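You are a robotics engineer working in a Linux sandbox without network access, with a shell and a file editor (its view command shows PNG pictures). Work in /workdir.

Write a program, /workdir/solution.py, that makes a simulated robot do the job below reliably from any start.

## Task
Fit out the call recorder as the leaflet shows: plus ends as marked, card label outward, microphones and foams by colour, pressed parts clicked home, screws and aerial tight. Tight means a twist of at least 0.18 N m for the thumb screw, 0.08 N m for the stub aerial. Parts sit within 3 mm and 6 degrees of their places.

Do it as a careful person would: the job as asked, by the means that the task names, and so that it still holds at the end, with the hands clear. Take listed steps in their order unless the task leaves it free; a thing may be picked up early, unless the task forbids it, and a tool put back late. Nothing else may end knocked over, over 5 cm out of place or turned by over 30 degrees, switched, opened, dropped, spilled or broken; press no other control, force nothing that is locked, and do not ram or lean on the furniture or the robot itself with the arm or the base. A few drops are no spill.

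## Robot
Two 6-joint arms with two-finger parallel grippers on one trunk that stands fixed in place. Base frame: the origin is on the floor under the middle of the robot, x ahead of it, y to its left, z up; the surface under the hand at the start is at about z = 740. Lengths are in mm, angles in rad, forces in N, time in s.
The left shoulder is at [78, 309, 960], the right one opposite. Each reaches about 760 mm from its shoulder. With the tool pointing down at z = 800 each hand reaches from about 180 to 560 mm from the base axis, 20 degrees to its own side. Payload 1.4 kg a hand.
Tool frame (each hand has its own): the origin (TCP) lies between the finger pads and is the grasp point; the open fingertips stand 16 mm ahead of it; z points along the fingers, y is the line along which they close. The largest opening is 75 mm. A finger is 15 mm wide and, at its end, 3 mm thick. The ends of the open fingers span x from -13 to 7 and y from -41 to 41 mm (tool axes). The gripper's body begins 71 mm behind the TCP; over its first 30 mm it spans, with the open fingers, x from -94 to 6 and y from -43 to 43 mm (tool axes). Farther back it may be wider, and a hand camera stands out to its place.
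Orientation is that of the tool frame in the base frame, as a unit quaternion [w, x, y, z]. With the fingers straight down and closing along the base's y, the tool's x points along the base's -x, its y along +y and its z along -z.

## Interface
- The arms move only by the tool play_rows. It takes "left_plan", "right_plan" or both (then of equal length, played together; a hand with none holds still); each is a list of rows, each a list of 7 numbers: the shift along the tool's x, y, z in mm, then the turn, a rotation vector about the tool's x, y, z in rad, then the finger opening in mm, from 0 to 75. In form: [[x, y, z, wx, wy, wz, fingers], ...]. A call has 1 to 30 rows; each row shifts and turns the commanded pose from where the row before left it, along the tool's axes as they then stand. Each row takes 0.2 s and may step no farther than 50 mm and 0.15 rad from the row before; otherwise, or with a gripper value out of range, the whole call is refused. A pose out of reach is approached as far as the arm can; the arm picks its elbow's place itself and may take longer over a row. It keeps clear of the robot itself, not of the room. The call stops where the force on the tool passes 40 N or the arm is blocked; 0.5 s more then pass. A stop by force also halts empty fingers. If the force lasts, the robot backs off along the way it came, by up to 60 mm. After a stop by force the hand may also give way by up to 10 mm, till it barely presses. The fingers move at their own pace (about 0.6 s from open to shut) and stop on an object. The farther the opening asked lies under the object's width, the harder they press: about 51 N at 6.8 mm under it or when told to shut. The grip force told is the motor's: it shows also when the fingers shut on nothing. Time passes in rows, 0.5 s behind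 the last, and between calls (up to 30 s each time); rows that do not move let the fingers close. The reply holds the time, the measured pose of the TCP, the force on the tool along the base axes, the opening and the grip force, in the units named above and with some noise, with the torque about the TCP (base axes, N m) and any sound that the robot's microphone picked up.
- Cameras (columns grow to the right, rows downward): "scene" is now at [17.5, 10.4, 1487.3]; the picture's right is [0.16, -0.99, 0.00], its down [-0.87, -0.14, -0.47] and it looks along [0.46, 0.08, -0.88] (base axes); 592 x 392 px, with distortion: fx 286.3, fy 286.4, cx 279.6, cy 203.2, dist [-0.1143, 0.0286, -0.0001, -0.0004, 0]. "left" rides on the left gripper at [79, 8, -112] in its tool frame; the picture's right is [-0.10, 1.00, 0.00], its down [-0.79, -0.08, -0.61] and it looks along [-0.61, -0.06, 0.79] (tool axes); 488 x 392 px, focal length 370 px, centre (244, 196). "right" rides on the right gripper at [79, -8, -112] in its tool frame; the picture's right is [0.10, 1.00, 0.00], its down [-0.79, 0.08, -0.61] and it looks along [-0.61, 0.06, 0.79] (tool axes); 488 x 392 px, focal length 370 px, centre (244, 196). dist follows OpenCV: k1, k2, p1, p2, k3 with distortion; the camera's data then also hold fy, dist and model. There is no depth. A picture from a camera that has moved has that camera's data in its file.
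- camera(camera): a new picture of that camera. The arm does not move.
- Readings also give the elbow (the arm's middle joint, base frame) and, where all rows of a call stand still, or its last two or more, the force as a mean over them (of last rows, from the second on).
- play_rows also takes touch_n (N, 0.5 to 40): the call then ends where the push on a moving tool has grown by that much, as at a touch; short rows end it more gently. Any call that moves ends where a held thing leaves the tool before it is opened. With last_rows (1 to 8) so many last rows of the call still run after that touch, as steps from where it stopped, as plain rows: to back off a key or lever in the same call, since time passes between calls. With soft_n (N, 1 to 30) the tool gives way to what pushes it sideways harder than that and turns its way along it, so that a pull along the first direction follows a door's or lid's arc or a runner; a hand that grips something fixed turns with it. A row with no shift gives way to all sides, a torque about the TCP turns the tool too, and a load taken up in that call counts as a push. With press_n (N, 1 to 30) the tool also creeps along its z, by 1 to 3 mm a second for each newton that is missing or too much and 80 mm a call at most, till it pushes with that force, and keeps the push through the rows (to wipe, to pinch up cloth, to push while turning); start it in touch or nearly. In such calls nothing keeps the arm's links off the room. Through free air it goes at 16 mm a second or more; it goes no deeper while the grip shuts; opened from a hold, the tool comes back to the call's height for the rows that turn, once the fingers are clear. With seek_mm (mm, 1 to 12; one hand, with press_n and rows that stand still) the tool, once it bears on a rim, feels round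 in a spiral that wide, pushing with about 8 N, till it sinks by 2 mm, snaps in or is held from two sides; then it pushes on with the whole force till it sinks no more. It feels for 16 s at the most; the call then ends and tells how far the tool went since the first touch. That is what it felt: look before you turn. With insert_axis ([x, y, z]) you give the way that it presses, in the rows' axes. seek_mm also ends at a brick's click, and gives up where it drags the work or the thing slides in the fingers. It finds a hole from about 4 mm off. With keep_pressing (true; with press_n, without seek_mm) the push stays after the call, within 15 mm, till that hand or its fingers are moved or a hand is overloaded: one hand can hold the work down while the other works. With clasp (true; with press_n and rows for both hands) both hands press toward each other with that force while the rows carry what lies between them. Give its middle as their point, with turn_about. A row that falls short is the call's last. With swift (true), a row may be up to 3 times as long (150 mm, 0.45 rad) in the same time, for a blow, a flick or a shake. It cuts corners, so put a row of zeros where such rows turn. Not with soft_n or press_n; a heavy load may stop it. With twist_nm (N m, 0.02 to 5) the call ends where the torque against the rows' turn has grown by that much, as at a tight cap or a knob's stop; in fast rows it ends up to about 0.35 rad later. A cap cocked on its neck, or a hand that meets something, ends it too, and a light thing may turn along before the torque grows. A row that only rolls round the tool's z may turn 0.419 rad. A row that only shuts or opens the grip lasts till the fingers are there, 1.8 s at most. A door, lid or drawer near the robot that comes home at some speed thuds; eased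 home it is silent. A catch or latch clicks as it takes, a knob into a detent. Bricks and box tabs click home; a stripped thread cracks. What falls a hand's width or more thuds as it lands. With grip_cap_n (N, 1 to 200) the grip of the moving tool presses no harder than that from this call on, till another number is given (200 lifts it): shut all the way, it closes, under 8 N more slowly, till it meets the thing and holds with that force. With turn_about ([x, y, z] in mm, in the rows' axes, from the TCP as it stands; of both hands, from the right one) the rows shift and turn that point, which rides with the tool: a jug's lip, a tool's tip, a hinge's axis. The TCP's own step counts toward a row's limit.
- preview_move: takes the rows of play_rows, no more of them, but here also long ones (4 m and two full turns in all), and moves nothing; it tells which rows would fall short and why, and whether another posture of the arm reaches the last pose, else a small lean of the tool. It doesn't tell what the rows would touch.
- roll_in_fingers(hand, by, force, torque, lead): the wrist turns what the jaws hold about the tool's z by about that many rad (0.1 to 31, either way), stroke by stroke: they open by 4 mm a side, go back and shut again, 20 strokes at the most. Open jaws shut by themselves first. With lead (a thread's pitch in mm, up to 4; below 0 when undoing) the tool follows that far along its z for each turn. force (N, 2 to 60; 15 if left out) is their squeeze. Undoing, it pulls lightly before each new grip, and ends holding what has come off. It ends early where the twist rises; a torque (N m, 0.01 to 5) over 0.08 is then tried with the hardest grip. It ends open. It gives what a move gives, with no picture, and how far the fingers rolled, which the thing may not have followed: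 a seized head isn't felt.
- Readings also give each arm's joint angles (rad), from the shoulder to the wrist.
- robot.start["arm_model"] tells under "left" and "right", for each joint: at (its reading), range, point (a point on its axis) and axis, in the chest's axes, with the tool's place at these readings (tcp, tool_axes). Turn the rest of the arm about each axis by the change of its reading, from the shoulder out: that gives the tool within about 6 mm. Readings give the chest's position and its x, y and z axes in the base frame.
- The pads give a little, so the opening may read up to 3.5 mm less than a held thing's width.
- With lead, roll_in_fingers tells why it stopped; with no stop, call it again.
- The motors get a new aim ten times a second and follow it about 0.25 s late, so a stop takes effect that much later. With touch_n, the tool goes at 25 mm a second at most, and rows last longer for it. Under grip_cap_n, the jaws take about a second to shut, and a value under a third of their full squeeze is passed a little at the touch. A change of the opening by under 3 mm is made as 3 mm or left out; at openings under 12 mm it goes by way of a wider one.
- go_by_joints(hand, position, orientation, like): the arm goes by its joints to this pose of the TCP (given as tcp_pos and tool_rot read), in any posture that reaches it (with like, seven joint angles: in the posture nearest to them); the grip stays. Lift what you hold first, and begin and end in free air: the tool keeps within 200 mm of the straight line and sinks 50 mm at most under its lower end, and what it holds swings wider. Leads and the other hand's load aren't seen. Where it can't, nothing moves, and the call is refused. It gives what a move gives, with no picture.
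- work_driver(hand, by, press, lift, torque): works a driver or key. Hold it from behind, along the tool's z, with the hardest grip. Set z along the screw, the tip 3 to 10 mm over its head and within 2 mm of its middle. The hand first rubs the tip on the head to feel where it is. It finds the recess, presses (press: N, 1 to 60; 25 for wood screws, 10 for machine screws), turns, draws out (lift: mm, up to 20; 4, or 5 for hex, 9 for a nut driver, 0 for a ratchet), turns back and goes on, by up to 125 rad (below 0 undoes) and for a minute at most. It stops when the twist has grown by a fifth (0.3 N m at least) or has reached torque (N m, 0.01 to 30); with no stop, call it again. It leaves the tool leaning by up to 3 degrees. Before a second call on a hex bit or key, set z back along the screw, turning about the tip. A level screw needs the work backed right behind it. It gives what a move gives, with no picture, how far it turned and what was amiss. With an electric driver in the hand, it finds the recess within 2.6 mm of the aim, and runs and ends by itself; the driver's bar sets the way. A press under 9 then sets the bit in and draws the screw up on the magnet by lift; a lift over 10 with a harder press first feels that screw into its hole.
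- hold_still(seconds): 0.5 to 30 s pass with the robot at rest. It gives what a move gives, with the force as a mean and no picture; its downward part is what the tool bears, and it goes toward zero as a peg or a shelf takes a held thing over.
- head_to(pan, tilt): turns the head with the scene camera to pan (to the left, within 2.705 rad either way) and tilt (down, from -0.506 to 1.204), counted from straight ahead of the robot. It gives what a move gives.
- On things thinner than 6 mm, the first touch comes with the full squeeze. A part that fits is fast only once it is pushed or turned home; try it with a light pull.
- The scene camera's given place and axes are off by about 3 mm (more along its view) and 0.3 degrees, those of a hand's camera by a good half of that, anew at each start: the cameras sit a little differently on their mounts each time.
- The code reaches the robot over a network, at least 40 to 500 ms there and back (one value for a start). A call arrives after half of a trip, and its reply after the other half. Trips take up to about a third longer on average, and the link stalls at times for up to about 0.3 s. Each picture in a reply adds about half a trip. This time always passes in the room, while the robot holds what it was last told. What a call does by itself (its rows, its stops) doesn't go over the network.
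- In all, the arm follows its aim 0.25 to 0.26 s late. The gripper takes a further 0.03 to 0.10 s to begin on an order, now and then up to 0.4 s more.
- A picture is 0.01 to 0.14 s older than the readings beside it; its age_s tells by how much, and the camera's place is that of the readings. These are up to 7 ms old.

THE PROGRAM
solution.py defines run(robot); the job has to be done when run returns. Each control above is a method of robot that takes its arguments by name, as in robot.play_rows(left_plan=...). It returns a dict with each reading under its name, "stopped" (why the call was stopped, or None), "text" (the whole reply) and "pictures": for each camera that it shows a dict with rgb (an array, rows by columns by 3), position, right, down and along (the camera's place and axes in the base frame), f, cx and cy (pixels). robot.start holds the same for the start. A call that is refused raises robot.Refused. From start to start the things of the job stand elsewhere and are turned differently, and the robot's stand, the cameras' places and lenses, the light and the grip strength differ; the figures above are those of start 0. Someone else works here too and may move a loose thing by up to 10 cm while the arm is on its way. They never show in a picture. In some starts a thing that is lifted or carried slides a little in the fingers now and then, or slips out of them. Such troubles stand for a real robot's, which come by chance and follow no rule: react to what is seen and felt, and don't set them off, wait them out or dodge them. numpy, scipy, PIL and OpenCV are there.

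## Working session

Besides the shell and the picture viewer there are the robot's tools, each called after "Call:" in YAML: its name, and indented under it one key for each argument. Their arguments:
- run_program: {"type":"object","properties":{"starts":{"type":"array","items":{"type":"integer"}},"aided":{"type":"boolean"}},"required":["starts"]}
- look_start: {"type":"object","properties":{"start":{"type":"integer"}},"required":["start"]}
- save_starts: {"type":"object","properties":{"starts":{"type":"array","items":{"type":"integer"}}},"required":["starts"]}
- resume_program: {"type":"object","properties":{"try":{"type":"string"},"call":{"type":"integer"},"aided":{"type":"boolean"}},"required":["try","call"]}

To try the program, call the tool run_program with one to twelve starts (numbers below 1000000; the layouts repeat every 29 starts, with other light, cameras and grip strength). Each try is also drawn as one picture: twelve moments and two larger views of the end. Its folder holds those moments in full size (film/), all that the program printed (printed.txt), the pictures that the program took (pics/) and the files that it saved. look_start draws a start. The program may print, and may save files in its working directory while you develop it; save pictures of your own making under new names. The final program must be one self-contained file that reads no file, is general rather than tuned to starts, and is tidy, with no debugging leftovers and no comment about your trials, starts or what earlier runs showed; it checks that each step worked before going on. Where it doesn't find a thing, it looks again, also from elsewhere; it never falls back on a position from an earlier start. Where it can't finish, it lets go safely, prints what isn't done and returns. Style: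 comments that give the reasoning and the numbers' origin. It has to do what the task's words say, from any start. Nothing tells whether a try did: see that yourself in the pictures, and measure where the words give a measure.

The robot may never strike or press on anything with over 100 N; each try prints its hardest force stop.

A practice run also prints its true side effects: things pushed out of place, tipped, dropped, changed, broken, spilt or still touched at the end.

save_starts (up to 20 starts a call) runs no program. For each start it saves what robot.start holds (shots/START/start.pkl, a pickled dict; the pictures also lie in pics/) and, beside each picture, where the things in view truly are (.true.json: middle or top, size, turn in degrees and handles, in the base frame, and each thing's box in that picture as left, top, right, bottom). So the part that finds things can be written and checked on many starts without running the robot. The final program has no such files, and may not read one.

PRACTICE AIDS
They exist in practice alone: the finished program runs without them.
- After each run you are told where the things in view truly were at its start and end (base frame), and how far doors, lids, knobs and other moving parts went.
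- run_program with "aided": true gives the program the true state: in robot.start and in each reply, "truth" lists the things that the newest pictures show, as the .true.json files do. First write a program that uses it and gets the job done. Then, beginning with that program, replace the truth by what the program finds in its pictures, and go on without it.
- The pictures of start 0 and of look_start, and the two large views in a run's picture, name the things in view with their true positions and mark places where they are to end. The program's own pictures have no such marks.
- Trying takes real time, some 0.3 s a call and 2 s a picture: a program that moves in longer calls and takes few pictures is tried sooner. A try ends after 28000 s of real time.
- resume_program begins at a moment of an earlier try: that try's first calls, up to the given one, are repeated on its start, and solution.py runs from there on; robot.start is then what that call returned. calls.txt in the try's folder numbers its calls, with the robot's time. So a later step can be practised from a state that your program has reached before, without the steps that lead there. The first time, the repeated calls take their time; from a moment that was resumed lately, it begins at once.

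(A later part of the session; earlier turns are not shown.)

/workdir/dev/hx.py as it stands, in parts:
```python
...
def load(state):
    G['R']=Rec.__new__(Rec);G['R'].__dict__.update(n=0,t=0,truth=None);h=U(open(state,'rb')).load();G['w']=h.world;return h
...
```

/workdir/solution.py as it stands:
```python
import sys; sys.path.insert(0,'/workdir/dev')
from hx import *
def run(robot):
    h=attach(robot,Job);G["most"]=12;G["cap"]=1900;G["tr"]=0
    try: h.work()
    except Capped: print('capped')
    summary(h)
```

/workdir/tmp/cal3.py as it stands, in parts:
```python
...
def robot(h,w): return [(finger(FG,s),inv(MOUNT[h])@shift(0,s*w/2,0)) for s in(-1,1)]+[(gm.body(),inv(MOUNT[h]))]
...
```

```bash
cd /workdir; cat dev/p5_world.py
```

```text
from p4_arm import *

# ------------------------------------------------------------------- world
HEAD_TILT = 1.03        # with it the head's camera sees the table from edge to edge
RESTING = np.array([1, 1, 0.02, 0.001, 0.001, 0.012])       # scatter of a thing on a level top, for each mm sideways
TUMBLE = np.array([0, 0, 3, 0.15, 0.15, 0.1])               # and what is added where it may be caught aslant


class World:
    """What the robot believes of the room, and how it looks at it."""

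    def __init__(self, robot):
        self.robot, self.belief = robot, Belief()
        self.arms = [Arm(robot, self.belief, name) for name in ("left", "right")]
        self.head = Body(self.belief, "head")
        self.told_head = camera_pose(robot.start["pictures"]["scene"])
        self.head.put(self.told_head, np.repeat([3.5, 0.005], 3))
        self.table = self.spots = None      # two opposite corners, and points all over it
        self.gains = {}
        self.things = []
        self.mirages = []       # (kind, point) where a part seemed to be but could not be taken
        # They are looked for in this order: large and plain things first.
        self.case, self.lid = self.add("case", CASE), self.add("lid", LID)
        self.board, self.block = self.add("board", BOARD), self.add("block", BLOCK)
        self.leaflet = self.add("leaflet", LEAFLET)
        self.foams = {c: self.add(c + " foam", kind) for c, kind in FOAMS.items()}
        self.microphones = {c: self.add(c + " microphone", kind) for c, kind in MICROPHONES.items()}
        self.cells = [self.add(f"cell {k + 1}", CELL) for k in range(4)]
        self.aerial = self.add("aerial", AERIAL)
        self.screws = [self.add(f"screw {k + 1}", SCREW) for k in range(2)]
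        self.card, self.drier = self.add("card", CARD), self.add("drier", DRIER)
        for arm in self.arms:
            self.measure_mount(arm, robot.start["pictures"][arm.name])

    def add(self, name, kind):
        """Lists a thing that is still to be found."""
        self.things.append(Body(self.belief, name, kind))
        return self.things[-1]

    def known(self, but=()):
        return [b for b in self.things if b.known and b not in but]

    def items(self, but=()):
        return [b.item for b in self.known(but)]

    def other(self, arm):
        return self.arms[arm is self.arms[0]]

    def held(self, arm):
        return next((b for b in self.things if b.parent is arm), None)

    def inside(self, points):
        """How far points lie inside the table's edge."""
        return np.minimum(points[..., :2] - self.table[0], self.table[1] - points[..., :2]).min(-1)

    def ground(self, points, but=()):
        """The height of the top that lies under each point."""
        points = np.atleast_2d(points)
        z = np.full(len(points), TABLE)
        for b in self.known(but):
            for pose, half, _ in b.kind.solids if b.kind.big and b is not self.leaflet else ():
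                if half[0] > 100 and half[1] > 15:
                    T = b.pose @ pose
                    over = (np.abs(apply(inv(T), points)[:, :2]) < half[:2]).all(1)
                    z[over] = np.maximum(z[over], T[2, 3] + half[2])
        return z

    def possible(self, body, pose):
        """Whether a round part can be at this pose: not at a mirage, nor with its bulk deeper in another
        thing than the aerial's stud is thick. Only a foam, on its microphone, has something in its middle."""
        kind = body.kind
        if kind.turns:
            return True
        bulk = apply(pose, np.average(kind.balls[:, :3], 0, kind.balls[:, 3] ** 3))
        others = [b for b in self.known([body, self.leaflet]) if not (kind.soft and b in self.microphones.values())]
        solids = Obstacles([solid for b in others for solid in solids_of(b.kind, b.pose)])
        return (solids.clearance(np.r_[bulk, 0][None], table=False) > -4
                and all(norm(apply(pose, kind.middle) - point) > 25 for k, point in self.mirages if k is kind))

    # ---------------------------------------------------------- pictures
    def measure_mount(self, arm, picture):
        """Finds the camera's place on the hand from the fingers' outlines. It
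        differs from the mean by about 1 mm, 2 mm along the view, and 2 mrad."""
        rgb = picture["rgb"].astype(np.float32)
        rgb *= PAINTS[MAT] / np.percentile(rgb.reshape(-1, 3), 70, axis=0).astype(np.float32)
        view = View(rgb, picture["f"], (picture["cx"] - 0.5, picture["cy"] - 0.5), MOUNT[arm.name])
        items = hand_meshes(arm.side, arm.width)
        prior, x = np.diag(np.array([1, 1, 2.2, 0.0025, 0.0025, 0.0025]) ** -2.0), np.zeros(6)
        for reach, blur in ((12, 6), (8, 3), (6, 2), (4, 1.4), (3, 1), (3, 0.8)):
            view.pose, H, g = MOUNT[arm.name] @ nudge(x), prior.copy(), prior @ x
            for k in (0, 1):
                outline, local = Outline(view, items, k, most=300), inv(view.pose) @ items[k][1]
                outline.search(reach)
                now = outline.offsets(local)
                miss, weight = outline.match(now, blur)
                weight *= (np.linalg.norm(outline.step, axis=1) > 50) / (1 + blur ** 2)
                J = np.array([(outline.offsets(inv(nudge(d)) @ local) - now) / d.sum() for d in STEPS]).T
                H, g = H + J.T @ (J * weight[:, None]), g + J.T @ (weight * miss)
            x -= np.linalg.solve(H, g)
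        arm.mount = MOUNT[arm.name] @ nudge(x)

    def look(self, carrier):
        """A new picture from an arm or the head, taken at rest."""
        if carrier is self.head:
            return self.view(carrier, self.robot.camera(camera="scene")["pictures"]["scene"])
        for _ in range(3):      # the joints creep on for about a second
            before, picture = carrier.told, self.robot.camera(camera=carrier.name)["pictures"][carrier.name]
            carrier.take(self.robot.hold_still(seconds=0.5))
            log("still?", gap(before, carrier.told) * (1, 1, 1, 1e3, 1e3, 1e3))  # DEV
            if norm(gap(before, carrier.told)[:3]) < 0.5:
                break
        return self.view(carrier, picture)

    def view(self, carrier, picture):
        """Frees a picture of its distortion and colour cast, and notes where the robot is in it."""
        rgb, f = picture["rgb"].astype(np.float32), picture["f"]
        centre = np.array([picture["cx"], picture["cy"]]) - 0.5
        blind = np.zeros(rgb.shape[:2], np.uint8)
        if picture.get("dist") is not None:
            K = np.array([[f, 0, centre[0]], [0, picture["fy"], centre[1]], [0, 0, 1]])
            centre = centre + 30        # room for the corners, which the lens draws in
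            maps = cv2.initUndistortRectifyMap(K, np.array(picture["dist"], float), None, np.array(
                [[f, 0, centre[0]], [0, f, centre[1]], [0, 0, 1]]), (rgb.shape[1] + 60, rgb.shape[0] + 60), cv2.CV_32FC1)
            rgb = np.maximum(cv2.remap(rgb, *maps, cv2.INTER_CUBIC, borderMode=cv2.BORDER_REPLICATE), 0)
            blind = cv2.remap(blind, *maps, cv2.INTER_NEAREST, borderValue=1)
        if carrier is self.head:
            told = camera_pose(picture)
            self.head.local, self.told_head = self.head.local @ inv(self.told_head) @ told, told
        view = View(rgb, f, centre, None)
        view.carrier, view.blind = carrier, blind
        self.aim_view(view)
        for arm in self.arms:
            if arm is carrier:
                view.robot = [(mesh, inv(arm.mount) @ pose) for mesh, pose in hand_meshes(arm.side, arm.width)]
            else:
                balls = moved(inv(view.pose), arm.balls(arm.q, hand_balls(arm.width)))
                for ball in balls[balls[:, 2] > 40]:
                    u, v = np.clip(view.pixels(ball[:3]), -9999, 9999).astype(int)
                    cv2.circle(blind, (int(u), int(v)), int((1.25 * ball[3] + 8) * f / ball[2]) + 1, 1, -1)
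        self.balance(view)
        return view

    def aim_view(self, view):
        view.pose = self.head.pose if view.carrier is self.head else view.carrier.pose @ view.carrier.mount

    def balance(self, view):
        """Scales the colours so that the bare table looks like MAT, and marks where the table is."""
        h, w = view.blind.shape
        spots = view.at_height(np.stack(np.meshgrid(np.arange(w), np.arange(h)), -1), TABLE)[..., :2]
        if self.table is None:
            bare = (np.abs(spots - (500, 0)) < (230, 520)).all(-1)      # within the arms' reach there is table
        else:
            bare = view.table = self.inside(spots) > 12
        bare = bare & (view.blind == 0) & (Drawing(view, self.items()).owner == -1)
        if bare.sum() > 8000 or view.carrier not in self.gains:
            values = view.raw[bare if bare.sum() > 500 else view.blind == 0]
            level = values.sum(1)
            low, high = np.percentile(level, (40, 85))          # shadows and strays are left out
            self.gains[view.carrier] = PAINTS[MAT] / np.median(values[(level >= low) & (level <= high)], 0)
        view.develop(self.gains[view.carrier])
        if self.table is None:
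            self.find_table(view, spots)
            self.balance(view)

    def find_table(self, view, spots):
        """The table is the largest patch that is as bright as MAT, or brighter from glare; the floor is darker."""
        smooth = cv2.blur(view.rgb, (3, 3))
        like = ((misfit(smooth, MAT) < 0.8) | (smooth > 0.9 * PAINTS[MAT]).all(-1)) & (view.blind == 0)
        like &= (np.abs(spots - (550, 0)) < (420, 850)).all(-1)         # what lies beyond is out of reach
        like = cv2.morphologyEx(like.astype(np.uint8), cv2.MORPH_OPEN, np.ones((7, 7), np.uint8))
        _, labels, stats, _ = cv2.connectedComponentsWithStats(like)
        self.table = np.percentile(spots[labels == 1 + stats[1:, 4].argmax()], (0.1, 99.9), axis=0)
        spots = np.mgrid[150:850:50, -750:751:50, TABLE:TABLE + 1].reshape(3, -1).T
        self.spots = spots[self.inside(spots) > 10] + 15 * Z

    # ----------------------------------------------------------- measuring
    def doubt(self, view, body):
        """How the filter's errors move a body against a camera, and the covariance
        of that motion with what one look may be off by: some tenths of a pixel
        in an outline mislead most along the line of sight."""
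        centre = body.centre
        A = body.motion(centre) - view.carrier.motion(centre)
        ray = centre - view.pose[:3, 3]
        pixel_size = norm(ray) / view.f
        tilt = (0.35 if body.kind.big else 0.7) * pixel_size / body.kind.size
        noise = np.diag(np.repeat([0.3 * pixel_size, tilt], 3) ** 2)
        noise[:3, :3] += np.outer(ray, ray) * ((0.6 if body.kind.big else 0.7) * pixel_size / body.kind.size) ** 2
        return A, A @ self.belief.cov @ A.T + noise

    def sight(self, view, body, moved_by=0.0, enough=0.42, guesses=()):
        """Measures a body in a view. If it may have slid, by `moved_by` mm, it may also have tilted, lie end for end
        or be at one of the poses `guesses`. Returns the share of its outline that was found, or 0 if that wasn't enough."""
        self.aim_view(view)
        group = [body] + [b for b in self.known() if b.rides(body)]
        others, cov, slid = self.items(group), self.belief.cov, self.freedom(body) * moved_by
        # Each account is a pose, its further scatter, and how much better it has to fit than the first.
        twins = []
        if moved_by and body.kind is SCREW and body.parent is None:
            twins = self.rests(view, body)
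        elif moved_by and body.kind.twin is not None and (abs(body.pose[2, 2]) < 0.9 or body.kind.soft):
            twins = [body.pose @ body.kind.twin]
        accounts = [(body.pose, 0 * slid, 0.0)]
        if moved_by:
            accounts += [(T, slid, 0.06) for T in [*twins, *guesses, body.pose]]
            accounts += [(T, slid + TUMBLE, 0.1) for T in [body.pose, *guesses[:1]] if not body.kind.turns]
        if moved_by and body is self.case:
            accounts += [(body.pose @ shift(x * X), slid, 0.1) for x in (-25, 25)]       # its clips repeat along it
        if body.kind.soft or body.kind in (BLOCK, BOARD) or (body is self.case and self.lid.parent is body):
            enough *= 0.7       # foam, wood and green on green have faint edges
        best = -np.inf, 0.0, cov, body.local, None
        for k, (pose, spread, handicap) in enumerate(accounts):
            self.belief.cov, body.local = cov.copy(), inv(body.base) @ pose
            self.belief.loosen(body.slot, spread)
            A, S = self.doubt(view, body)
            found = fit(view, [b.item for b in group], others, body.centre, S)
            if found and found[1] >= enough:
                x, support, H, count = found
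                # Even a wrong outline finds some edges by chance; a long one that fits tells the more.
                merit = support - 0.004 * x @ np.linalg.solve(S, x)
                evidence = count * (merit - handicap - 0.7 * enough)
                if evidence > best[0]:
                    best = evidence, merit, self.belief.cov, body.local, (A, S, x, np.linalg.inv(np.linalg.inv(S) + H))
            if best[1] > (0.6 if body.kind.big else 0.68) and k >= len(twins):
                break
        _, merit, self.belief.cov, body.local, measured = best
        if measured:
            self.belief.update(*measured)
            self.aim_view(view)
        elif body is self.case and self.lid.fitted:
            # Under the lid little of its own outline shows, and that often in shade.
            self.belief.loosen(body.slot, slid)
            return self.sight(view, self.lid)
        return max(merit, 0.01) if measured else 0.0

    def realign(self, view, but):
        """A stretched arm can stray ten times as far as usual. Whether it has, the other things in its view tell."""
        shares = self.shares(view)
        self.belief.loosen(view.carrier.astray, 10 * STRAY)
        for body in sorted(self.known([self.leaflet, *but]), key=lambda b: -shares[b]):
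            if shares[body] > (0.1 if body.kind.big else 0.5) and body.parent is not view.carrier:
                self.sight(view, body, enough=0.5)

    def rests(self, view, screw):
        """A screw's head looks much the same from all sides and its steel shaft hardly shows, so
        every way of resting is tried about the head. Returns the three that fit a view best."""
        head, others, found = apply(screw.pose, SCREW_HEAD), self.items([screw]), []
        uv, ground = view.project(head), self.ground(head, [screw])[0]
        for tilt, height in SCREW.rests[:3 if ground < TABLE + 25 else 4]:      # the last is in a hole
            for yaw in np.arange(16) * np.pi / 8 if 0 < tilt < 3 else [0]:
                T = turn(yaw * Z) @ turn(tilt * Y) @ shift(-SCREW_HEAD)
                z = ground + height - apply(T, SCREW.middle)[2]
                outline = Outline(view, [(SCREW.mesh, shift(view.at_height(uv, z)) @ T)] + others, 0, 8)
                for score, d in outline.slide(12, 1) if outline.count >= 12 else ():
                    found.append((np.sqrt(outline.count) * (score - 0.2), shift(view.at_height(uv + d, z)) @ T))
        return [T for _, T in sorted(found, key=lambda f: -f[0])[:3]]

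    def shares(self, view):
        """How much of each known thing a view should show, 0 to 1; nothing of small things far off."""
        self.aim_view(view)
        things, owner, out = self.known(), Drawing(view, self.items()).owner, {}
        for body in things:
            local = apply(inv(view.pose) @ body.pose, body.kind.dots[0])
            uv = view.pixels(local)
            own = [k for k, b in enumerate(things) if b is body or b.rides(body)]
            out[body] = np.mean(((uv > 2) & (uv < view.size - 3)).all(1) & (local[:, 2] < (700 if body.kind.big else 480))
                                & (local[:, 2] > 40) & np.isin(pixel(owner, uv), own) & (pixel(view.blind, uv) == 0))
        return out

    def review(self, view):
        """Measures all that a hand's view should show, and searches it for what is missing."""
        shares = self.shares(view)
        for body in self.known([self.leaflet]):
            if shares[body] > (0.25 if body.kind.big else 0.55) and not (body.fitted and not body.kind.big):
                if self.sight(view, body, 3 if body.sure else 6) and (body.parent or self.possible(body, body.pose)):
                    body.sure = True
                elif shares[body] > (0.6 if body.kind.big else 0.7) and not (body.fitted or isinstance(body.parent, Arm)):
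                    if not body.sure:
                        self.lose(body)
                    body.sure = False
        for body, rivals in self.search(view, [b for b in self.things if not b.known and not b.kind.big]).items():
            if self.shares(view)[body] > 0.55:
                guesses = rivals + ([body.perch.pose] if body.perch else [])
                body.known = body.sure = bool(self.sight(view, body, 3, guesses=guesses) and self.possible(body, body.pose))
        local = apply(inv(view.pose), self.spots)
        uv, drawing = view.pixels(local), Drawing(view, self.items())
        seen = (((uv > 25) & (uv < view.size - 25)).all(1) & (local[:, 2] > 0) & (local[:, 2] < 480)
                & (pixel(drawing.near, uv) * (local[:, 2] - 25) < 1) & (pixel(view.blind, uv) == 0))
        for body in self.things:
            body.unseen = (body.unseen | body.sure) & (~seen | body.known)

    def lose(self, body):
        """A thing isn't where it was thought to be; it may be anywhere."""
        log("lost", body.name)
        body.local, body.parent = body.pose, None
        body.known = body.sure = False

    def freedom(self, body):
        """How a body may shift and turn, in its parent's axes, for each mm that it slides."""
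        if isinstance(body.parent, Arm):        # flat pads hold it in their plane, where it slides mostly downward
            x, _, z = np.maximum(np.abs(body.base[2, :3]), 0.4)
            return np.array([x, 0, z, 0, 0.005, 0] if body is self.card else [x, 0.05, z, 0.003, 0.03, 0.01])
        if body is self.leaflet:
            return np.array([2, 2, 0.5, 0.001, 0.004, 0.01])        # its stand isn't known exactly
        if body.kind.big:
            return RESTING * (1, 1, 1, 0.1, 0.1, 0.6)
        return np.array([1, 1, 0.15, 0.01, 0.01, 0.035])

    # ----------------------------------------------------------- searching
    def candidates(self, clues, body):
        """The likeliest ways for a body to rest in a view: [(score, mean, pose), ...]."""
        view, kind = clues.view, body.kind
        maps = clues.maps(kind)
        radius = kind.size * view.f / max(view.pose[2, 3] - TABLE, 60) * 0.85
        heat = cv2.GaussianBlur(np.maximum(maps[0].max(0), 0), (0, 0), 0.3 * radius)
        v, u = np.nonzero((heat >= cv2.dilate(heat, np.ones((5, 5), np.uint8))) & (heat > 0.04))
        seeds = np.c_[u, v][np.argsort(-heat[v, u])]
        seeds = seeds[:5 if kind.big else 16]
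        spread = square(9) * 0.65 * radius
        uv, seed = (seeds[:, None] + spread).reshape(-1, 2), np.repeat(np.arange(len(seeds)), len(spread))
        tops = [] if kind.big else self.ground(view.at_height(uv, TABLE + 25), [body]).round(1)
        levels = np.unique(np.r_[TABLE, tops])
        found = {}
        for r, (tilt, height) in enumerate(kind.rests if len(uv) else ()):
            centres = np.vstack([view.at_height(uv, z + height) for z in levels])
            z = centres[:, 2] - height
            fits = kind.big | (np.abs(self.ground(centres, [body]) - z) < 0.2)
            if height < kind.length / 2 - 1 and not tilt:
                fits &= z > TABLE + 25          # sunk into a hole, which only the block and the case have
            centres, owner = centres[fits], np.tile(seed, len(levels))[fits]
            if body is self.leaflet:
                yaws = [0.0]                    # it faces the robot
            else:
                yaws = np.arange(0, 2 * np.pi / max(kind.turns, 1), np.pi / 8) if tilt or kind.turns else [0.0]
            for yaw in yaws if len(centres) else ():
                total = clues.weigh(kind, maps, turn(yaw * Z) @ turn(tilt * Y), centres, 2)[0]
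                for s in np.unique(owner):
                    k = np.where(owner == s, total, -np.inf).argmax()
                    key = (s, r, len(yaws) > 1 and int(yaw / np.pi * 2 + 0.01))
                    if key not in found or total[k] > found[key][0]:
                        found[key] = total[k], centres[k], yaw, tilt
        out = []
        for _, centre, yaw, tilt in sorted(found.values(), key=lambda f: -f[0])[:8]:
            for step in (1, 0.6, 0.35, 0.2, 0.1):
                centres = centre + np.c_[square(5) * kind.size * 0.2 * step, np.zeros(25)]
                tries = [(clues.weigh(kind, maps, turn(a * Z) @ turn(tilt * Y), centres), a)
                         for a in (yaw + step * np.array([0, -0.25, 0.25]) if tilt or kind.turns else [yaw])]
                (total, mean, _), yaw = max(tries, key=lambda t: t[0][0].max())
                centre = centres[total.argmax()]
            # Where it is a close call, a thing that can stand is taken to stand.
            pose = shift(centre) @ turn(yaw * Z) @ turn(tilt * Y) @ shift(-kind.middle)
            out.append((total.max() * (1 if tilt else 1.1), mean[total.argmax()], pose))
        return sorted((c for c in out if self.possible(body, c[2])), key=lambda c: -c[0])

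    def search(self, view, bodies):
        """Looks for unknown bodies anywhere in a view. Parts resemble each other, so whichever explains
        most takes its place first. Returns those found, each with other ways in which it may rest there."""
        if not bodies:
            return {}
        self.aim_view(view)
        clues, found = Clues(view, self.items(), 1 if view.carrier is self.head else 4), {}
        queue = [[np.inf, None, b] for b in bodies]
        while queue:
            # Large things come first and in their order, as the others lie on and behind them.
            _, poses, body = queue[0] if queue[0][2].kind.big else max(queue, key=lambda e: e[0])
            if poses is None:
                scores, means, poses = zip(*(self.candidates(clues, body) or [(0, 0, None)]))
                for e in queue:
                    if e[2].kind is body.kind:
                        e[:2] = scores[0], poses
                if means[0] < (0.5 if body.kind.big else 0.12):
                    queue = [e for e in queue if e[2].kind is not body.kind]
                continue
            queue = [[score, None, b] for score, _, b in queue if b is not body]
            self.anchor(view, body, poses[0])
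            if body.kind.big:
                self.sight(view, body, enough=0.25)
            if body is self.lid:
                self.read_lid(view)
            clues.explain(self.items(), view.window(body.kind.mesh, body.pose, 6))
            found[body] = [T for T in poses if norm(apply(T, body.kind.middle) - body.centre) < body.kind.size
                           and T[:3, 2] @ body.pose[:3, 2] < 0.97][:4]
        return found

    def read_lid(self, view):
        """Only its lettering tells the lid's sides apart. The bold line is on its -y side."""
        ink = []
        for y in (-34, 34):
            strip = apply(inv(view.pose) @ self.lid.pose, np.c_[square(40) * (70, 16) + (0, y), np.full(1600, 23)])
            grey = pixel(view.rgb.sum(-1), view.pixels(strip))
            ink.append(np.maximum(grey - np.median(grey), 0).mean())
        log("ink", ink)  # DEV
        if ink[1] > ink[0]:
            self.lid.local = self.lid.local @ turn(np.pi * Z)

    def tell_planks(self, view):
        """The board and the block look much alike, so each is also tried in the other's place."""
        pair, cov = (self.board, self.block), np.diag(np.square(10 * self.freedom(self.board)))

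        def support(body, pose):
            found = fit(view, [(body.kind.mesh, pose)], self.items(pair), apply(pose, body.kind.middle), cov)
            return found[1] if found else 0

        poses = [b.pose for b in pair]
        if sum(map(support, pair, poses[::-1])) > sum(map(support, pair, poses)):
            for body, pose in zip(pair, poses[::-1]):
                self.anchor(view, body, pose)
                self.sight(view, body, 8, enough=0.25)

    def anchor(self, view, body, pose):
        """Puts a body where a view shows it; sideways it shares that camera's errors."""
        body.put(pose, np.zeros(6))
        A = view.carrier.motion(body.centre) * np.array([1, 1, 0, 0, 0, 1])[:, None]
        cov = self.belief.cov
        cov[body.slot] = A @ cov
        cov[:, body.slot] = cov @ A.T
        self.belief.loosen(body.slot, self.freedom(body) * (2 + 0.005 * norm(body.centre - view.pose[:3, 3])))
```

```bash
cd /workdir; cat dev/hx.py; cat dev/drv_part.py; ls runs/039_start1011/state | tail -32 | tr '\n' ' '; python - <<'E'
import pickle
for c in ('0938','1009','1013','1025','1028','1034','1037'):
    d=pickle.load(open(f'/workdir/runs/039_start1011/ov/{c}.pkl','rb'))
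    print(c, type(d), list(d.keys()) if isinstance(d,dict) else len(d))
    break
E
```

```text
"""dev harness: logging, overlays, recording, state for resuming"""
import pickle,sys,os,time,traceback,io
import p8_job,p2_models,p6_plan
from p8_job import *
from tw import draw,truth_of,NAMES
np.set_printoptions(precision=2,suppress=True,linewidth=220)
class Capped(Exception): pass
class Rec:
    def __init__(s,robot): s.r=robot;s.start=robot.start;s.Refused=robot.Refused;s.n=0;s.t=robot.start.get('t',0);s.truth=robot.start.get('truth');s.last=''
    def __getattr__(s,name):
        def f(**k):
            s.n+=1;s.last=name
            if s.n>G.get('cap',2400): raise Capped()
            out=getattr(s.r,name)(**k);s.t=out.get('t',s.t)
            if out.get('truth'): s.truth=out['truth']
            for line in out.get('text','').split('\n'):
                if any(w in line.lower() for w in('sound','heard','click','thud','stopped','crack','out of reach')) and 'stopped: None' not in line: log('   >>',line[:200])
            return out
        return f
G={}
def log(*a):
    R=G['R'];a=list(a)
    for k,x in enumerate(a):
        if isinstance(x,View):
            os.makedirs('ov',exist_ok=True);name=f'ov/{R.n:04d}.jpg';a[k]=name
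            cv2.imwrite(name,draw(G['w'],x,2)[:,:,::-1],[cv2.IMWRITE_JPEG_QUALITY,80])
            w=G['w'];pickle.dump(dict(raw=cv2.imencode('.png',np.clip(x.raw,0,255).astype(np.uint8))[1],gain=w.gains[x.carrier],f=x.f,centre=x.centre,pose=x.pose,cam=x.carrier.name,widths=[m.width for m in w.arms],mounts=[m.mount for m in w.arms],things={b.name:b.pose for b in w.known()},truth=R.truth),open(name[:-3]+'pkl','wb'))
        elif isinstance(x,(float,np.floating)): a[k]=round(float(x),2)
    print(f'[{R.n} {R.t:.0f}]',*a,file=G['f'],flush=True)
KINDS=[CASE,LID,LEAFLET,CARD,BLOCK,BOARD,CELL,DRIER,SCREW,AERIAL,*MICROPHONES.values(),*FOAMS.values()]
class P(pickle.Pickler):
    def persistent_id(s,o):
        if isinstance(o,Rec): return 'R'
        if isinstance(o,Kind): return KINDS.index(o)
class U(pickle.Unpickler):
    def persistent_load(s,i): return G['R'] if i=='R' else KINDS[i]
def dump(job):
    os.makedirs('state',exist_ok=True)
    P(open(f"state/{G['R'].n:04d}.pkl",'wb')).dump(job)
def trouble(*a):
    log('!!',*a);G['tr']=G.get('tr',0)+1
    if G['tr']>G.get('most',99): raise Capped()
def patch():
    for m in list(sys.modules.values()):
        if getattr(m,'__name__','').startswith('p') and getattr(m,'__file__','') and '/workdir/dev' in m.__file__ and hasattr(m,'log'):
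            m.log=log;m.errs=errs;m.truth_line=truth_line;m.print=trouble
    if not hasattr(Job,'_advance'):
        Job._advance=Job.advance;Job.advance=lambda s,p:(dump(s),log('advance',p.name),s._advance(p))[2]
def attach(robot,cls,state=None):
    R=G['R']=Rec(robot);G['f']=open('log.txt','w');patch()
    h=U(open(state,'rb')).load() if state else cls(R)
    G['w']=h.world;return h
def load(state):
    G['R']=Rec.__new__(Rec);G['R'].__dict__.update(n=0,t=0,truth=None);h=U(open(state,'rb')).load();G['w']=h.world;return h
def errs(w,bodies=None):
    T=G['R'].truth or []
    return ' '.join(f"{b.name}:{(b.centre-t['centre']).round(1)}" for b in bodies or w.known() for t in [truth_of(b,T)] if t)
def truth_line(b):
    t=truth_of(b,G['R'].truth or [])
    return t and f"{t['centre']} yaw {t['yaw']} tilt {t['tilt']}"
def summary(h):
    print('t',round(G['R'].t),'calls',G['R'].n,'undone',[p.name for p in h.places if p.part is None])
import sys; sys.path.insert(0,'/workdir/dev')
from hx import *
def run(robot):
    h=attach(robot,Job);G["most"]=5;G["cap"]=600
    try:
        h.survey(); h.persist(lambda: h.locate() or h.place_case(), 12)
        for place in h.places[4:7]:
            if not h.persist(lambda: h.advance(place), 12): break
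    except Capped: print('capped')
    summary(h)
0346.pkl 0377.pkl 0410.pkl 0430.pkl 0448.pkl 0492.pkl 0513.pkl 0529.pkl 0551.pkl 0584.pkl 0599.pkl 0628.pkl 0645.pkl 0662.pkl 0755.pkl 0770.pkl 0788.pkl 0892.pkl 0910.pkl 0931.pkl 1005.pkl 1021.pkl 1034.pkl 1040.pkl 1050.pkl 1061.pkl 1072.pkl 1074.pkl 1076.pkl 1078.pkl 1080.pkl 1082.pkl 0938 <class 'dict'> ['raw', 'gain', 'f', 'centre', 'pose', 'cam', 'widths', 'mounts', 'things', 'truth']
```

```bash
cd /workdir; python - <<'E'
import pickle
for c in ('0931','0938','1009','1013','1025','1028','1034','1037','1043'):
    d=pickle.load(open(f'/workdir/runs/039_start1011/ov/{c}.pkl','rb'))
    t=d['truth']
    if c=='0931': print(t[0] if isinstance(t,list) else t)
    print(c,[(x.get('name'),x.get('middle') or x.get('top'),x.get('turn') or x.get('yaw')) for x in t if any(w in str(x.get('name')) for w in ('case','aerial','recorder','lid'))])
E
cat > dev/drv_probe.py <<'E'
import sys; sys.path.insert(0,'/workdir/dev')
from hx import *
def run(robot):
    robot.head_to(pan=-0.5,tilt=1.1)
    r=robot.camera(camera='scene')
    print([(x['name'],x) for x in r['truth'] if 'case' in x['name'] or 'aerial' in x['name']])
    robot.camera(camera='right')
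E
cp dev/drv_probe.py solution.py
```

```text
{'name': 'recorder case', 'centre': [303.0, -179.0, 764.0], 'size': [230.0, 162.0, 49.0], 'yaw': -90.0, 'tilt': 0, 'foot_top_z': [740.0, 789.0]}
0931 [('recorder case', None, -90.0), ('recorder lid', None, -90.0), ('recorder cell', None, -90.0), ('recorder cell', None, -90.0), ('recorder cell', None, -90.0), ('recorder cell', None, -90.0), ('stub aerial', None, 21.0)]
0938 [('recorder case', None, -90.0), ('recorder lid', None, -90.0), ('recorder cell', None, -90.0), ('recorder cell', None, -90.0), ('recorder cell', None, -90.0), ('recorder cell', None, -90.0), ('stub aerial', None, 21.0)]
1009 [('recorder case', None, 86.0), ('recorder lid', None, 86.0), ('recorder cell', None, 86.0), ('recorder cell', None, 86.0), ('recorder cell', None, 86.0), ('recorder cell', None, 86.0), ('stub aerial', None, -166.0)]
1013 [('recorder case', None, 86.0), ('recorder lid', None, 86.0), ('recorder cell', None, 86.0), ('recorder cell', None, 86.0), ('recorder cell', None, 86.0), ('recorder cell', None, 86.0), ('stub aerial', None, -166.0)]
1025 [('recorder case', None, 86.0), ('recorder lid', None, 86.0), ('recorder cell', None, 86.0), ('recorder cell', None, 86.0), ('recorder cell', None, 86.0), ('recorder cell', None, 86.0), ('stub aerial', None, -166.0)]
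1028 [('recorder case', None, 86.0), ('recorder lid', None, 86.0), ('recorder cell', None, 86.0), ('recorder cell', None, 86.0), ('recorder cell', None, 86.0), ('recorder cell', None, 86.0), ('stub aerial', None, -166.0)]
1034 [('recorder case', None, 84.0), ('recorder lid', None, 84.0), ('recorder cell', None, 84.0), ('recorder cell', None, 85.0), ('recorder cell', None, 85.0), ('recorder cell', None, 84.0), ('stub aerial', None, -168.0)]
1037 [('recorder case', None, 98.0), ('recorder lid', None, 98.0), ('recorder cell', None, 98.0), ('recorder cell', None, 99.0), ('recorder cell', None, 99.0), ('recorder cell', None, 98.0), ('stub aerial', None, -150.0)]
1043 [('recorder case', None, 104.0), ('recorder lid', None, 104.0), ('recorder cell', None, 103.0), ('recorder cell', None, 104.0), ('recorder cell', None, 104.0), ('recorder cell', None, 104.0), ('stub aerial', None, -144.0)]
```

Call:
resume_program:
  try: "039_start1011"
  call: 984
  aided: true

```text
start 1011: the program ran to its end; ended at 1822 s after 3 calls; force stops 0; side effects: none; picture: runs/040_start1011/film.png
truly, at the start (base frame, mm): recorder case middle [435.0, -179.0, 764.0], turned -164.0 degrees; drier canister middle [353.0, -17.0, 755.0], turned -98.0 degrees; recorder lid middle [696.0, -199.0, 760.0], turned -80.0 degrees; recorder cell middle [607.0, 212.0, 753.0], turned 174.0 degrees; recorder cell middle [684.0, 83.0, 753.0], turned -95.0 degrees; recorder cell middle [600.0, 130.0, 753.0], turned -35.0 degrees; recorder cell middle [723.0, -14.0, 753.0], turned 161.0 degrees; memory card middle [448.0, 176.0, 765.0], turned -88.0 degrees; thumb screw middle [414.0, -547.0, 770.0], turned -98.0 degrees; stub aerial middle [478.0, -540.0, 804.0], turned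 -98.0 degrees; red microphone middle [683.0, -374.0, 750.0], turned -57.0 degrees; yellow microphone middle [548.0, -421.0, 750.0], turned -11.0 degrees; red foam windshield middle [435.0, -368.0, 790.0], turned -98.0 degrees; yellow foam windshield middle [427.0, -427.0, 790.0], turned -98.0 degrees; drilled block middle [456.0, -462.0, 759.0], turned -98.0 degrees; cell board middle [486.0, 99.0, 750.0], turned -88.0 degrees
truly, at the end (base frame, mm): recorder case middle [303.0, -179.0, 764.0], turned -90.0 degrees; recorder lid middle [281.0, -178.0, 782.0], turned -90.0 degrees; recorder cell middle [259.0, -186.0, 762.0], turned -90.0 degrees; memory card middle [257.0, -245.0, 762.0], turned -89.0 degrees; thumb screw middle [282.0, -77.0, 785.0], turned 167.0 degrees; thumb screw middle [282.0, -281.0, 785.0], turned 173.0 degrees; stub aerial middle [363.0, -179.0, 815.0], turned 18.0 degrees; red microphone middle [683.0, -374.0, 750.0], turned -57.0 degrees; yellow microphone middle [548.0, -421.0, 750.0], turned -11.0 degrees; red foam windshield middle [435.0, -367.0, 790.0], turned -98.0 degrees; yellow foam windshield middle [427.0, -427.0, 790.0], turned -98.0 degrees; drilled block middle [455.0, -461.0, 759.0], turned -98.0 degrees; cell board middle [481.0, 99.0, 750.0], turned -88.0 degrees
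[('recorder case', {'name': 'recorder case', 'centre': [303.0, -179.0, 764.0], 'size': [230.0, 162.0, 49.0], 'yaw': -90.0, 'tilt': 0, 'foot_top_z': [740.0, 789.0]}), ('stub aerial', {'name': 'stub aerial', 'centre': [363.0, -179.0, 815.0], 'size': [21.0, 21.0, 69.0], 'yaw': 18.0, 'tilt': 0, 'foot_top_z': [780.0, 849.0]})]
```

```bash
cd /workdir; ls runs/040_start1011/pics; python - <<'E'
import cv2,glob
f=sorted(glob.glob('runs/040_start1011/pics/*right.png'))[-1]
a=cv2.imread(f); cv2.imwrite('tmp/a.png',cv2.resize(a,None,fx=2.5,fy=2.5,interpolation=cv2.INTER_CUBIC))
E
grep -n "def make_aerial" -A14 dev/p2_models.py; grep -n "AERIAL" dev/p6_plan.py dev/p2_models.py; grep -n "DECK\b" dev/p2_models.py | head -5
```

```text
1050_scene.json
1050_scene.png
1051_right.json
1051_right.png
dev/p6_plan.py:47:    AERIAL: grips((0, 0, 12), 20.8, ANY, (9, 12)) + by_ends(68),
dev/p2_models.py:177:AERIAL = make_round([(10.4, 0), (10.4, 4.7), (10.4, 20), (4.4, 27), (4.4, 60.2), (3.4, 68.3)],
14:FLOOR, RIM, DECK = 7.0, 28.0, 40.0
64:    m.box((-115, 115), (39.7, 81), (2.6, DECK), GREEN)
67:    m.lathe([(2.9, DECK), (2.9, 48)], [None, BRASS, BRASS], STUD)
70:    solids = [slab((-115, 115), (39.7, 81), (0, DECK)), slab((-115, 115), (-81, 39), (0, FLOOR)),
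72:              drum(3, (DECK, 49), STUD), drum(13, (FLOOR, 16), RING), slab((51, 81), (-51.5, -40.5), (FLOOR, 20))]
```

View /workdir/tmp/a.png

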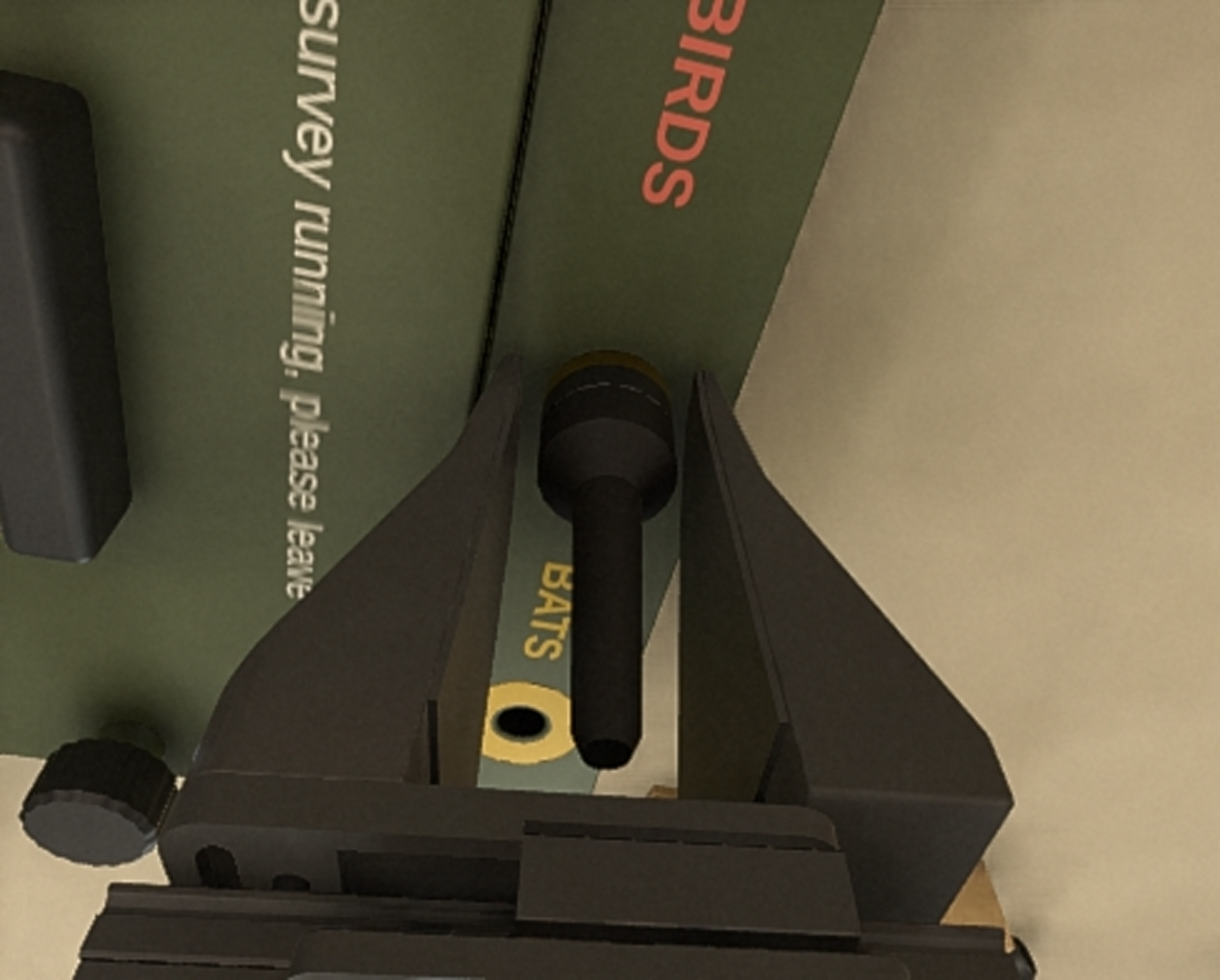

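```bash
cd /workdir; sed -n 1,135p dev/p6_plan.py; grep -n "^SCREW" -A4 dev/p2_models.py; grep -n "^DRIER" -A4 dev/p2_models.py; cat dev/ed.py
```

```text
from p5_world import *

# ---------------------------------------------------------------- planning
# The trunk's platform and the head's mast, as the head's camera shows them.
TRUNK = [slab((-200, 170), (-420, 420), (0, 895)), drum(70, (895, 1500))]
HOVER = 45.0        # a hand comes and goes straight down and up over this height
FINGERTIP = np.array([1.0, 0, 16])


class Grip:
    """The tool's pose on a thing, the thing's width there, and what speaks against it."""

    def __init__(self, pose, width, cost=0.0, fits=True):
        self.pose, self.width, self.cost = pose, width, cost
        self.fits = fits        # whether the thing can be fitted in this grip, or only moved
        # A thing that points at the hand's camera hides its own tip.
        self.cost += 6 * max(abs(unit(MOUNT["left"][:3, 3] * (1, 0, 1)) @ inv(pose)[:3, 2]) - 0.85, 0)


def grips(point, width, slants, depths=(7,), cost=0.0, across=(0,), fits=True):
    """Grips that close along y (turned by `across` about z) on a point, which then lies
    `depth` ahead of the TCP. The tool comes down -z, slanted about the closing line."""
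    return [Grip(shift(point) @ turn(a * Z) @ turn(-np.radians(s) * Y) @ DOWN @ shift(1, 0, -d), width,
                 cost + 0.06 * (d - depths[0]), fits) for a in across for s in slants for d in depths]


def by_ends(length):
    """Grips from end to end, for a thing that lies along a wall."""
    return [Grip(shift(0, 0, length / 2) @ turn(s * HALF * X) @ DOWN @ shift(1, 0, -depth), length, 1.0 + depth / 12, False)
            for s in (-1, 1) for depth in (9, 11.5)]


def both(*degrees):
    return sorted({s * d for d in degrees for s in (-1, 1)})


STEEP, ANY = both(0, 15, 30, 40), both(0, 15, 30, 45, 55, 65, 75, 90, 110, 130)
FLIPS = (0, np.pi)
GRIPS = {
    CELL: grips((0, 0, 24), 25.4, both(90, 75, 105, 60, 120, 50, 130), (9, 12))
    + grips((0, 0, 38), 25.4, both(0, 25, 40), fits=False) + grips((0, 0, 10), 25.4, both(180, 155, 140), fits=False)
    + by_ends(49),
    CARD: grips((0, 0, 25), 2, STEEP, (10,), across=FLIPS),
    DRIER: grips((0, 0, 22), 18.7, STEEP, (9,)) + grips((0, 0, 18), 18.7, both(45, 50), (11,))
    + grips((0, 0, 15), 18.7, both(65, 90, 115, 135), (11,), fits=False) + by_ends(30),
    SCREW: grips((0, 0, 39), 25.5, ANY, (8, 12)),
    AERIAL: grips((0, 0, 12), 20.8, ANY, (9, 12)) + by_ends(68),
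    LID: grips((0, 0, 33), 14, both(0, 15), (10,), across=FLIPS)
    + [g for x in (-26, 0, 26) for g in grips((x, 0, 34), 14, both(30, 40, 47, 53), (10,), abs(x) / 30, FLIPS, False)]
    + grips((0, 0, 33), 70, STEEP, (10,), 1.5, (HALF, -HALF), False),
    CASE: [g for x in (-35, 35) for g in grips((x, 58.5, 28), 45, STEEP, (8,), across=FLIPS)]
    + [g for x in (-60, -20, 20, 60) for g in grips((x, -79.6, 20), 2.8, STEEP, (8,), 1.5, FLIPS)]
    + [g for x in (-113.6, 113.6) for y in (-55, 12) for g in grips((x, y, 20), 2.8, STEEP, (8,), 2.0, (HALF, -HALF))]}
for colour in SOCKETS:
    GRIPS[MICROPHONES[colour]] = (grips((0, 0, 22), 20.2, ANY, (9, 12)) + grips((0, 0, 48), 15.6, ANY, (9, 12), 0.3)
                                  + by_ends(65))
    GRIPS[FOAMS[colour]] = (grips((0, 0, 27), 31.8, ANY, (6,))
                            + grips((0, 0, 15), 31.8, both(155, 140, 130), (6,), fits=False))


class Stance:
    """One way for an arm to be at a thing in a grip."""

    def __init__(self, arm, grip, tool, swivel, cost):
        self.arm, self.grip, self.tool, self.swivel, self.cost = arm, grip, tool, swivel, cost
        self.opening = 75
        # It comes and goes upward, as far as the fingers' plane allows.
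        self.up = unit(Z - tool[:3, 1] * tool[2, 1])

    def raised(self, height):
        return shift(self.up * height) @ self.tool


def level(pose):
    """A round thing's pose, spun so that its y axis is level."""
    return pose if abs(pose[2, 2]) > 0.95 else frame(Z, pose[:3, 2], pose[:3, 3])


class Planner:
    """Chooses grips and ways that the arms can manage without touching anything."""

    def __init__(self, world):
        self.world = world
        self.failed = []        # (body, tool's pose); a new try prefers another way
        self.trunk = Obstacles(TRUNK)

    def leeway(self, arm, q, hand, far):
        """The robot keeps off its trunk by its own readings, which may lie 25 mm nearer to it than the hand does."""
        return self.trunk.clearance(arm.balls(q, hand, told=True), far=far, table=False)

    def obstacles(self, but=(), arm=None, extra=()):
        """All that stands still; with `arm`, the other arm too."""
        solids = [solid for b in self.world.known(but) if not any(b.rides(a) for a in self.world.arms)
                  for solid in solids_of(b.kind, b.pose)]
        other = arm and self.world.other(arm)
        return Obstacles([*solids, *TRUNK, *extra], other and other.balls(other.q, self.riders(other)))

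    def riders(self, arm):
        """The balls of a hand and of what it holds."""
        return np.vstack([hand_balls(max(arm.width, arm.grip))]
                         + [moved(b.local, b.kind.balls) for b in self.world.things if b.parent is arm])

    def stances(self, arm, body, pose, grip, obstacles, placing=False, swivels=(0,), strict=True):
        """The ways to hold a body at `pose` in this grip, best first. A lying thing swivels
        into line as the fingers close on it. Plans are made with `strict` margins, so
        that they can still be carried out when things turn out to lie a little differently."""
        kind, out = body.kind, []
        margin, least, skew = (0.09, 1.2, 0.5) if strict else (0.04, -1.0, 0.65)
        count = kind.turns or (24 if strict else 48)
        pose = pose if kind.turns else level(pose)
        own = Obstacles(solids_of(kind, pose))
        pivot = apply(pose @ grip.pose, (-1, 0, 9))
        for swivel in swivels:
            there = about(pivot, np.r_[0, 0, 0, 0, 0, swivel]) @ pose
            if swivel and obstacles.clearance(moved(there, kind.balls) + (0, 0, 6, 0), table=False) < least - 0.7:
                continue
            for k in range(count):
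                tool = there @ turn(2 * np.pi * k / count * Z) @ grip.pose
                if tool[2, 2] > -0.35 or abs(tool[2, 1]) > skew:
                    continue
                stance = Stance(arm, grip, tool, swivel, grip.cost + 3 * abs(swivel) + 3 * abs(tool[2, 1]))
                low, high = arm.solve(tool, margin), arm.solve(stance.raised(HOVER), margin)
                if low is None or high is None or (strict and own.clearance(moved(tool, PALM), table=False) < 4):
                    continue
                costs = []
                for spare in 30 * abs(swivel) + np.array([20, 13, 7]):
                    opening = min(grip.width + spare, 75)
                    room = self.room(arm, stance, low, opening, obstacles)
                    if room > least:
                        costs.append((4 / max(room, 1) + max(1 - room, 0) + 8 / (opening - grip.width), opening))
                    if room > 5:
                        break
                if costs:
                    cost, stance.opening = min(costs)
                    stance.cost += cost + 0.12 / min(slack(low), slack(high), 0.5)
173:SCREW = make_round([(11.4, 31.8), (12.75, 33.1), (12.75, 44.4), (11.4, 45.8)], [BLACK] * 5,
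174-                   [(3, 0, 23), (6, 23, 32), (12.7, 32, 46)], [(1.571, 12.6), (1.26, 9), (np.pi, None), (0, 0)],
175-                   steel=[(1.7, 0), (2.7, 1.5), (2.7, 23), (6, 23), (6, 31.8)], twin=38.8)
176:SCREW_HEAD = 38.8 * Z
177-AERIAL = make_round([(10.4, 0), (10.4, 4.7), (10.4, 20), (4.4, 27), (4.4, 60.2), (3.4, 68.3)],
178-                    [BRASS, BRASS] + [BLACK] * 5, [(10.5, 0, 23), (4.5, 23, 69)], [(0, None), (1.571, 10.5), (1.71, 7.5)])
179-MICROPHONES = {"red": make_microphone(RED), "yellow": make_microphone(YELLOW)}
180-FOAMS = {"red": make_foam(RED), "yellow": make_foam(YELLOW)}
171:DRIER = make_round([(8.7, 0), (9.35, 0.7), (9.35, 9.1), (9.35, 20.9), (9.35, 29.3), (8.7, 30)],
172-                   [WHITE, WHITE, WHITE, ORANGE, WHITE, WHITE, WHITE], [(9.5, 0, 30)], [(0, None), (1.571, 9.5)])
173-SCREW = make_round([(11.4, 31.8), (12.75, 33.1), (12.75, 44.4), (11.4, 45.8)], [BLACK] * 5,
174-                   [(3, 0, 23), (6, 23, 32), (12.7, 32, 46)], [(1.571, 12.6), (1.26, 9), (np.pi, None), (0, 0)],
175-                   steel=[(1.7, 0), (2.7, 1.5), (2.7, 23), (6, 23), (6, 31.8)], twin=38.8)
"""dev: tiny edit helper"""
class F:
    def __init__(s,name): s.n='/workdir/dev/'+name;s.s=open(s.n).read()
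    def rep(s,a,b):
        assert s.s.count(a)==1,(s.s.count(a),a)
        s.s=s.s.replace(a,b);return s
    def cut(s,a,b,new):
        i=s.s.index(a);j=s.s.index(b,i);s.s=s.s[:i]+new+s.s[j:];return s
    def save(s): open(s.n,'w').write(s.s)
```

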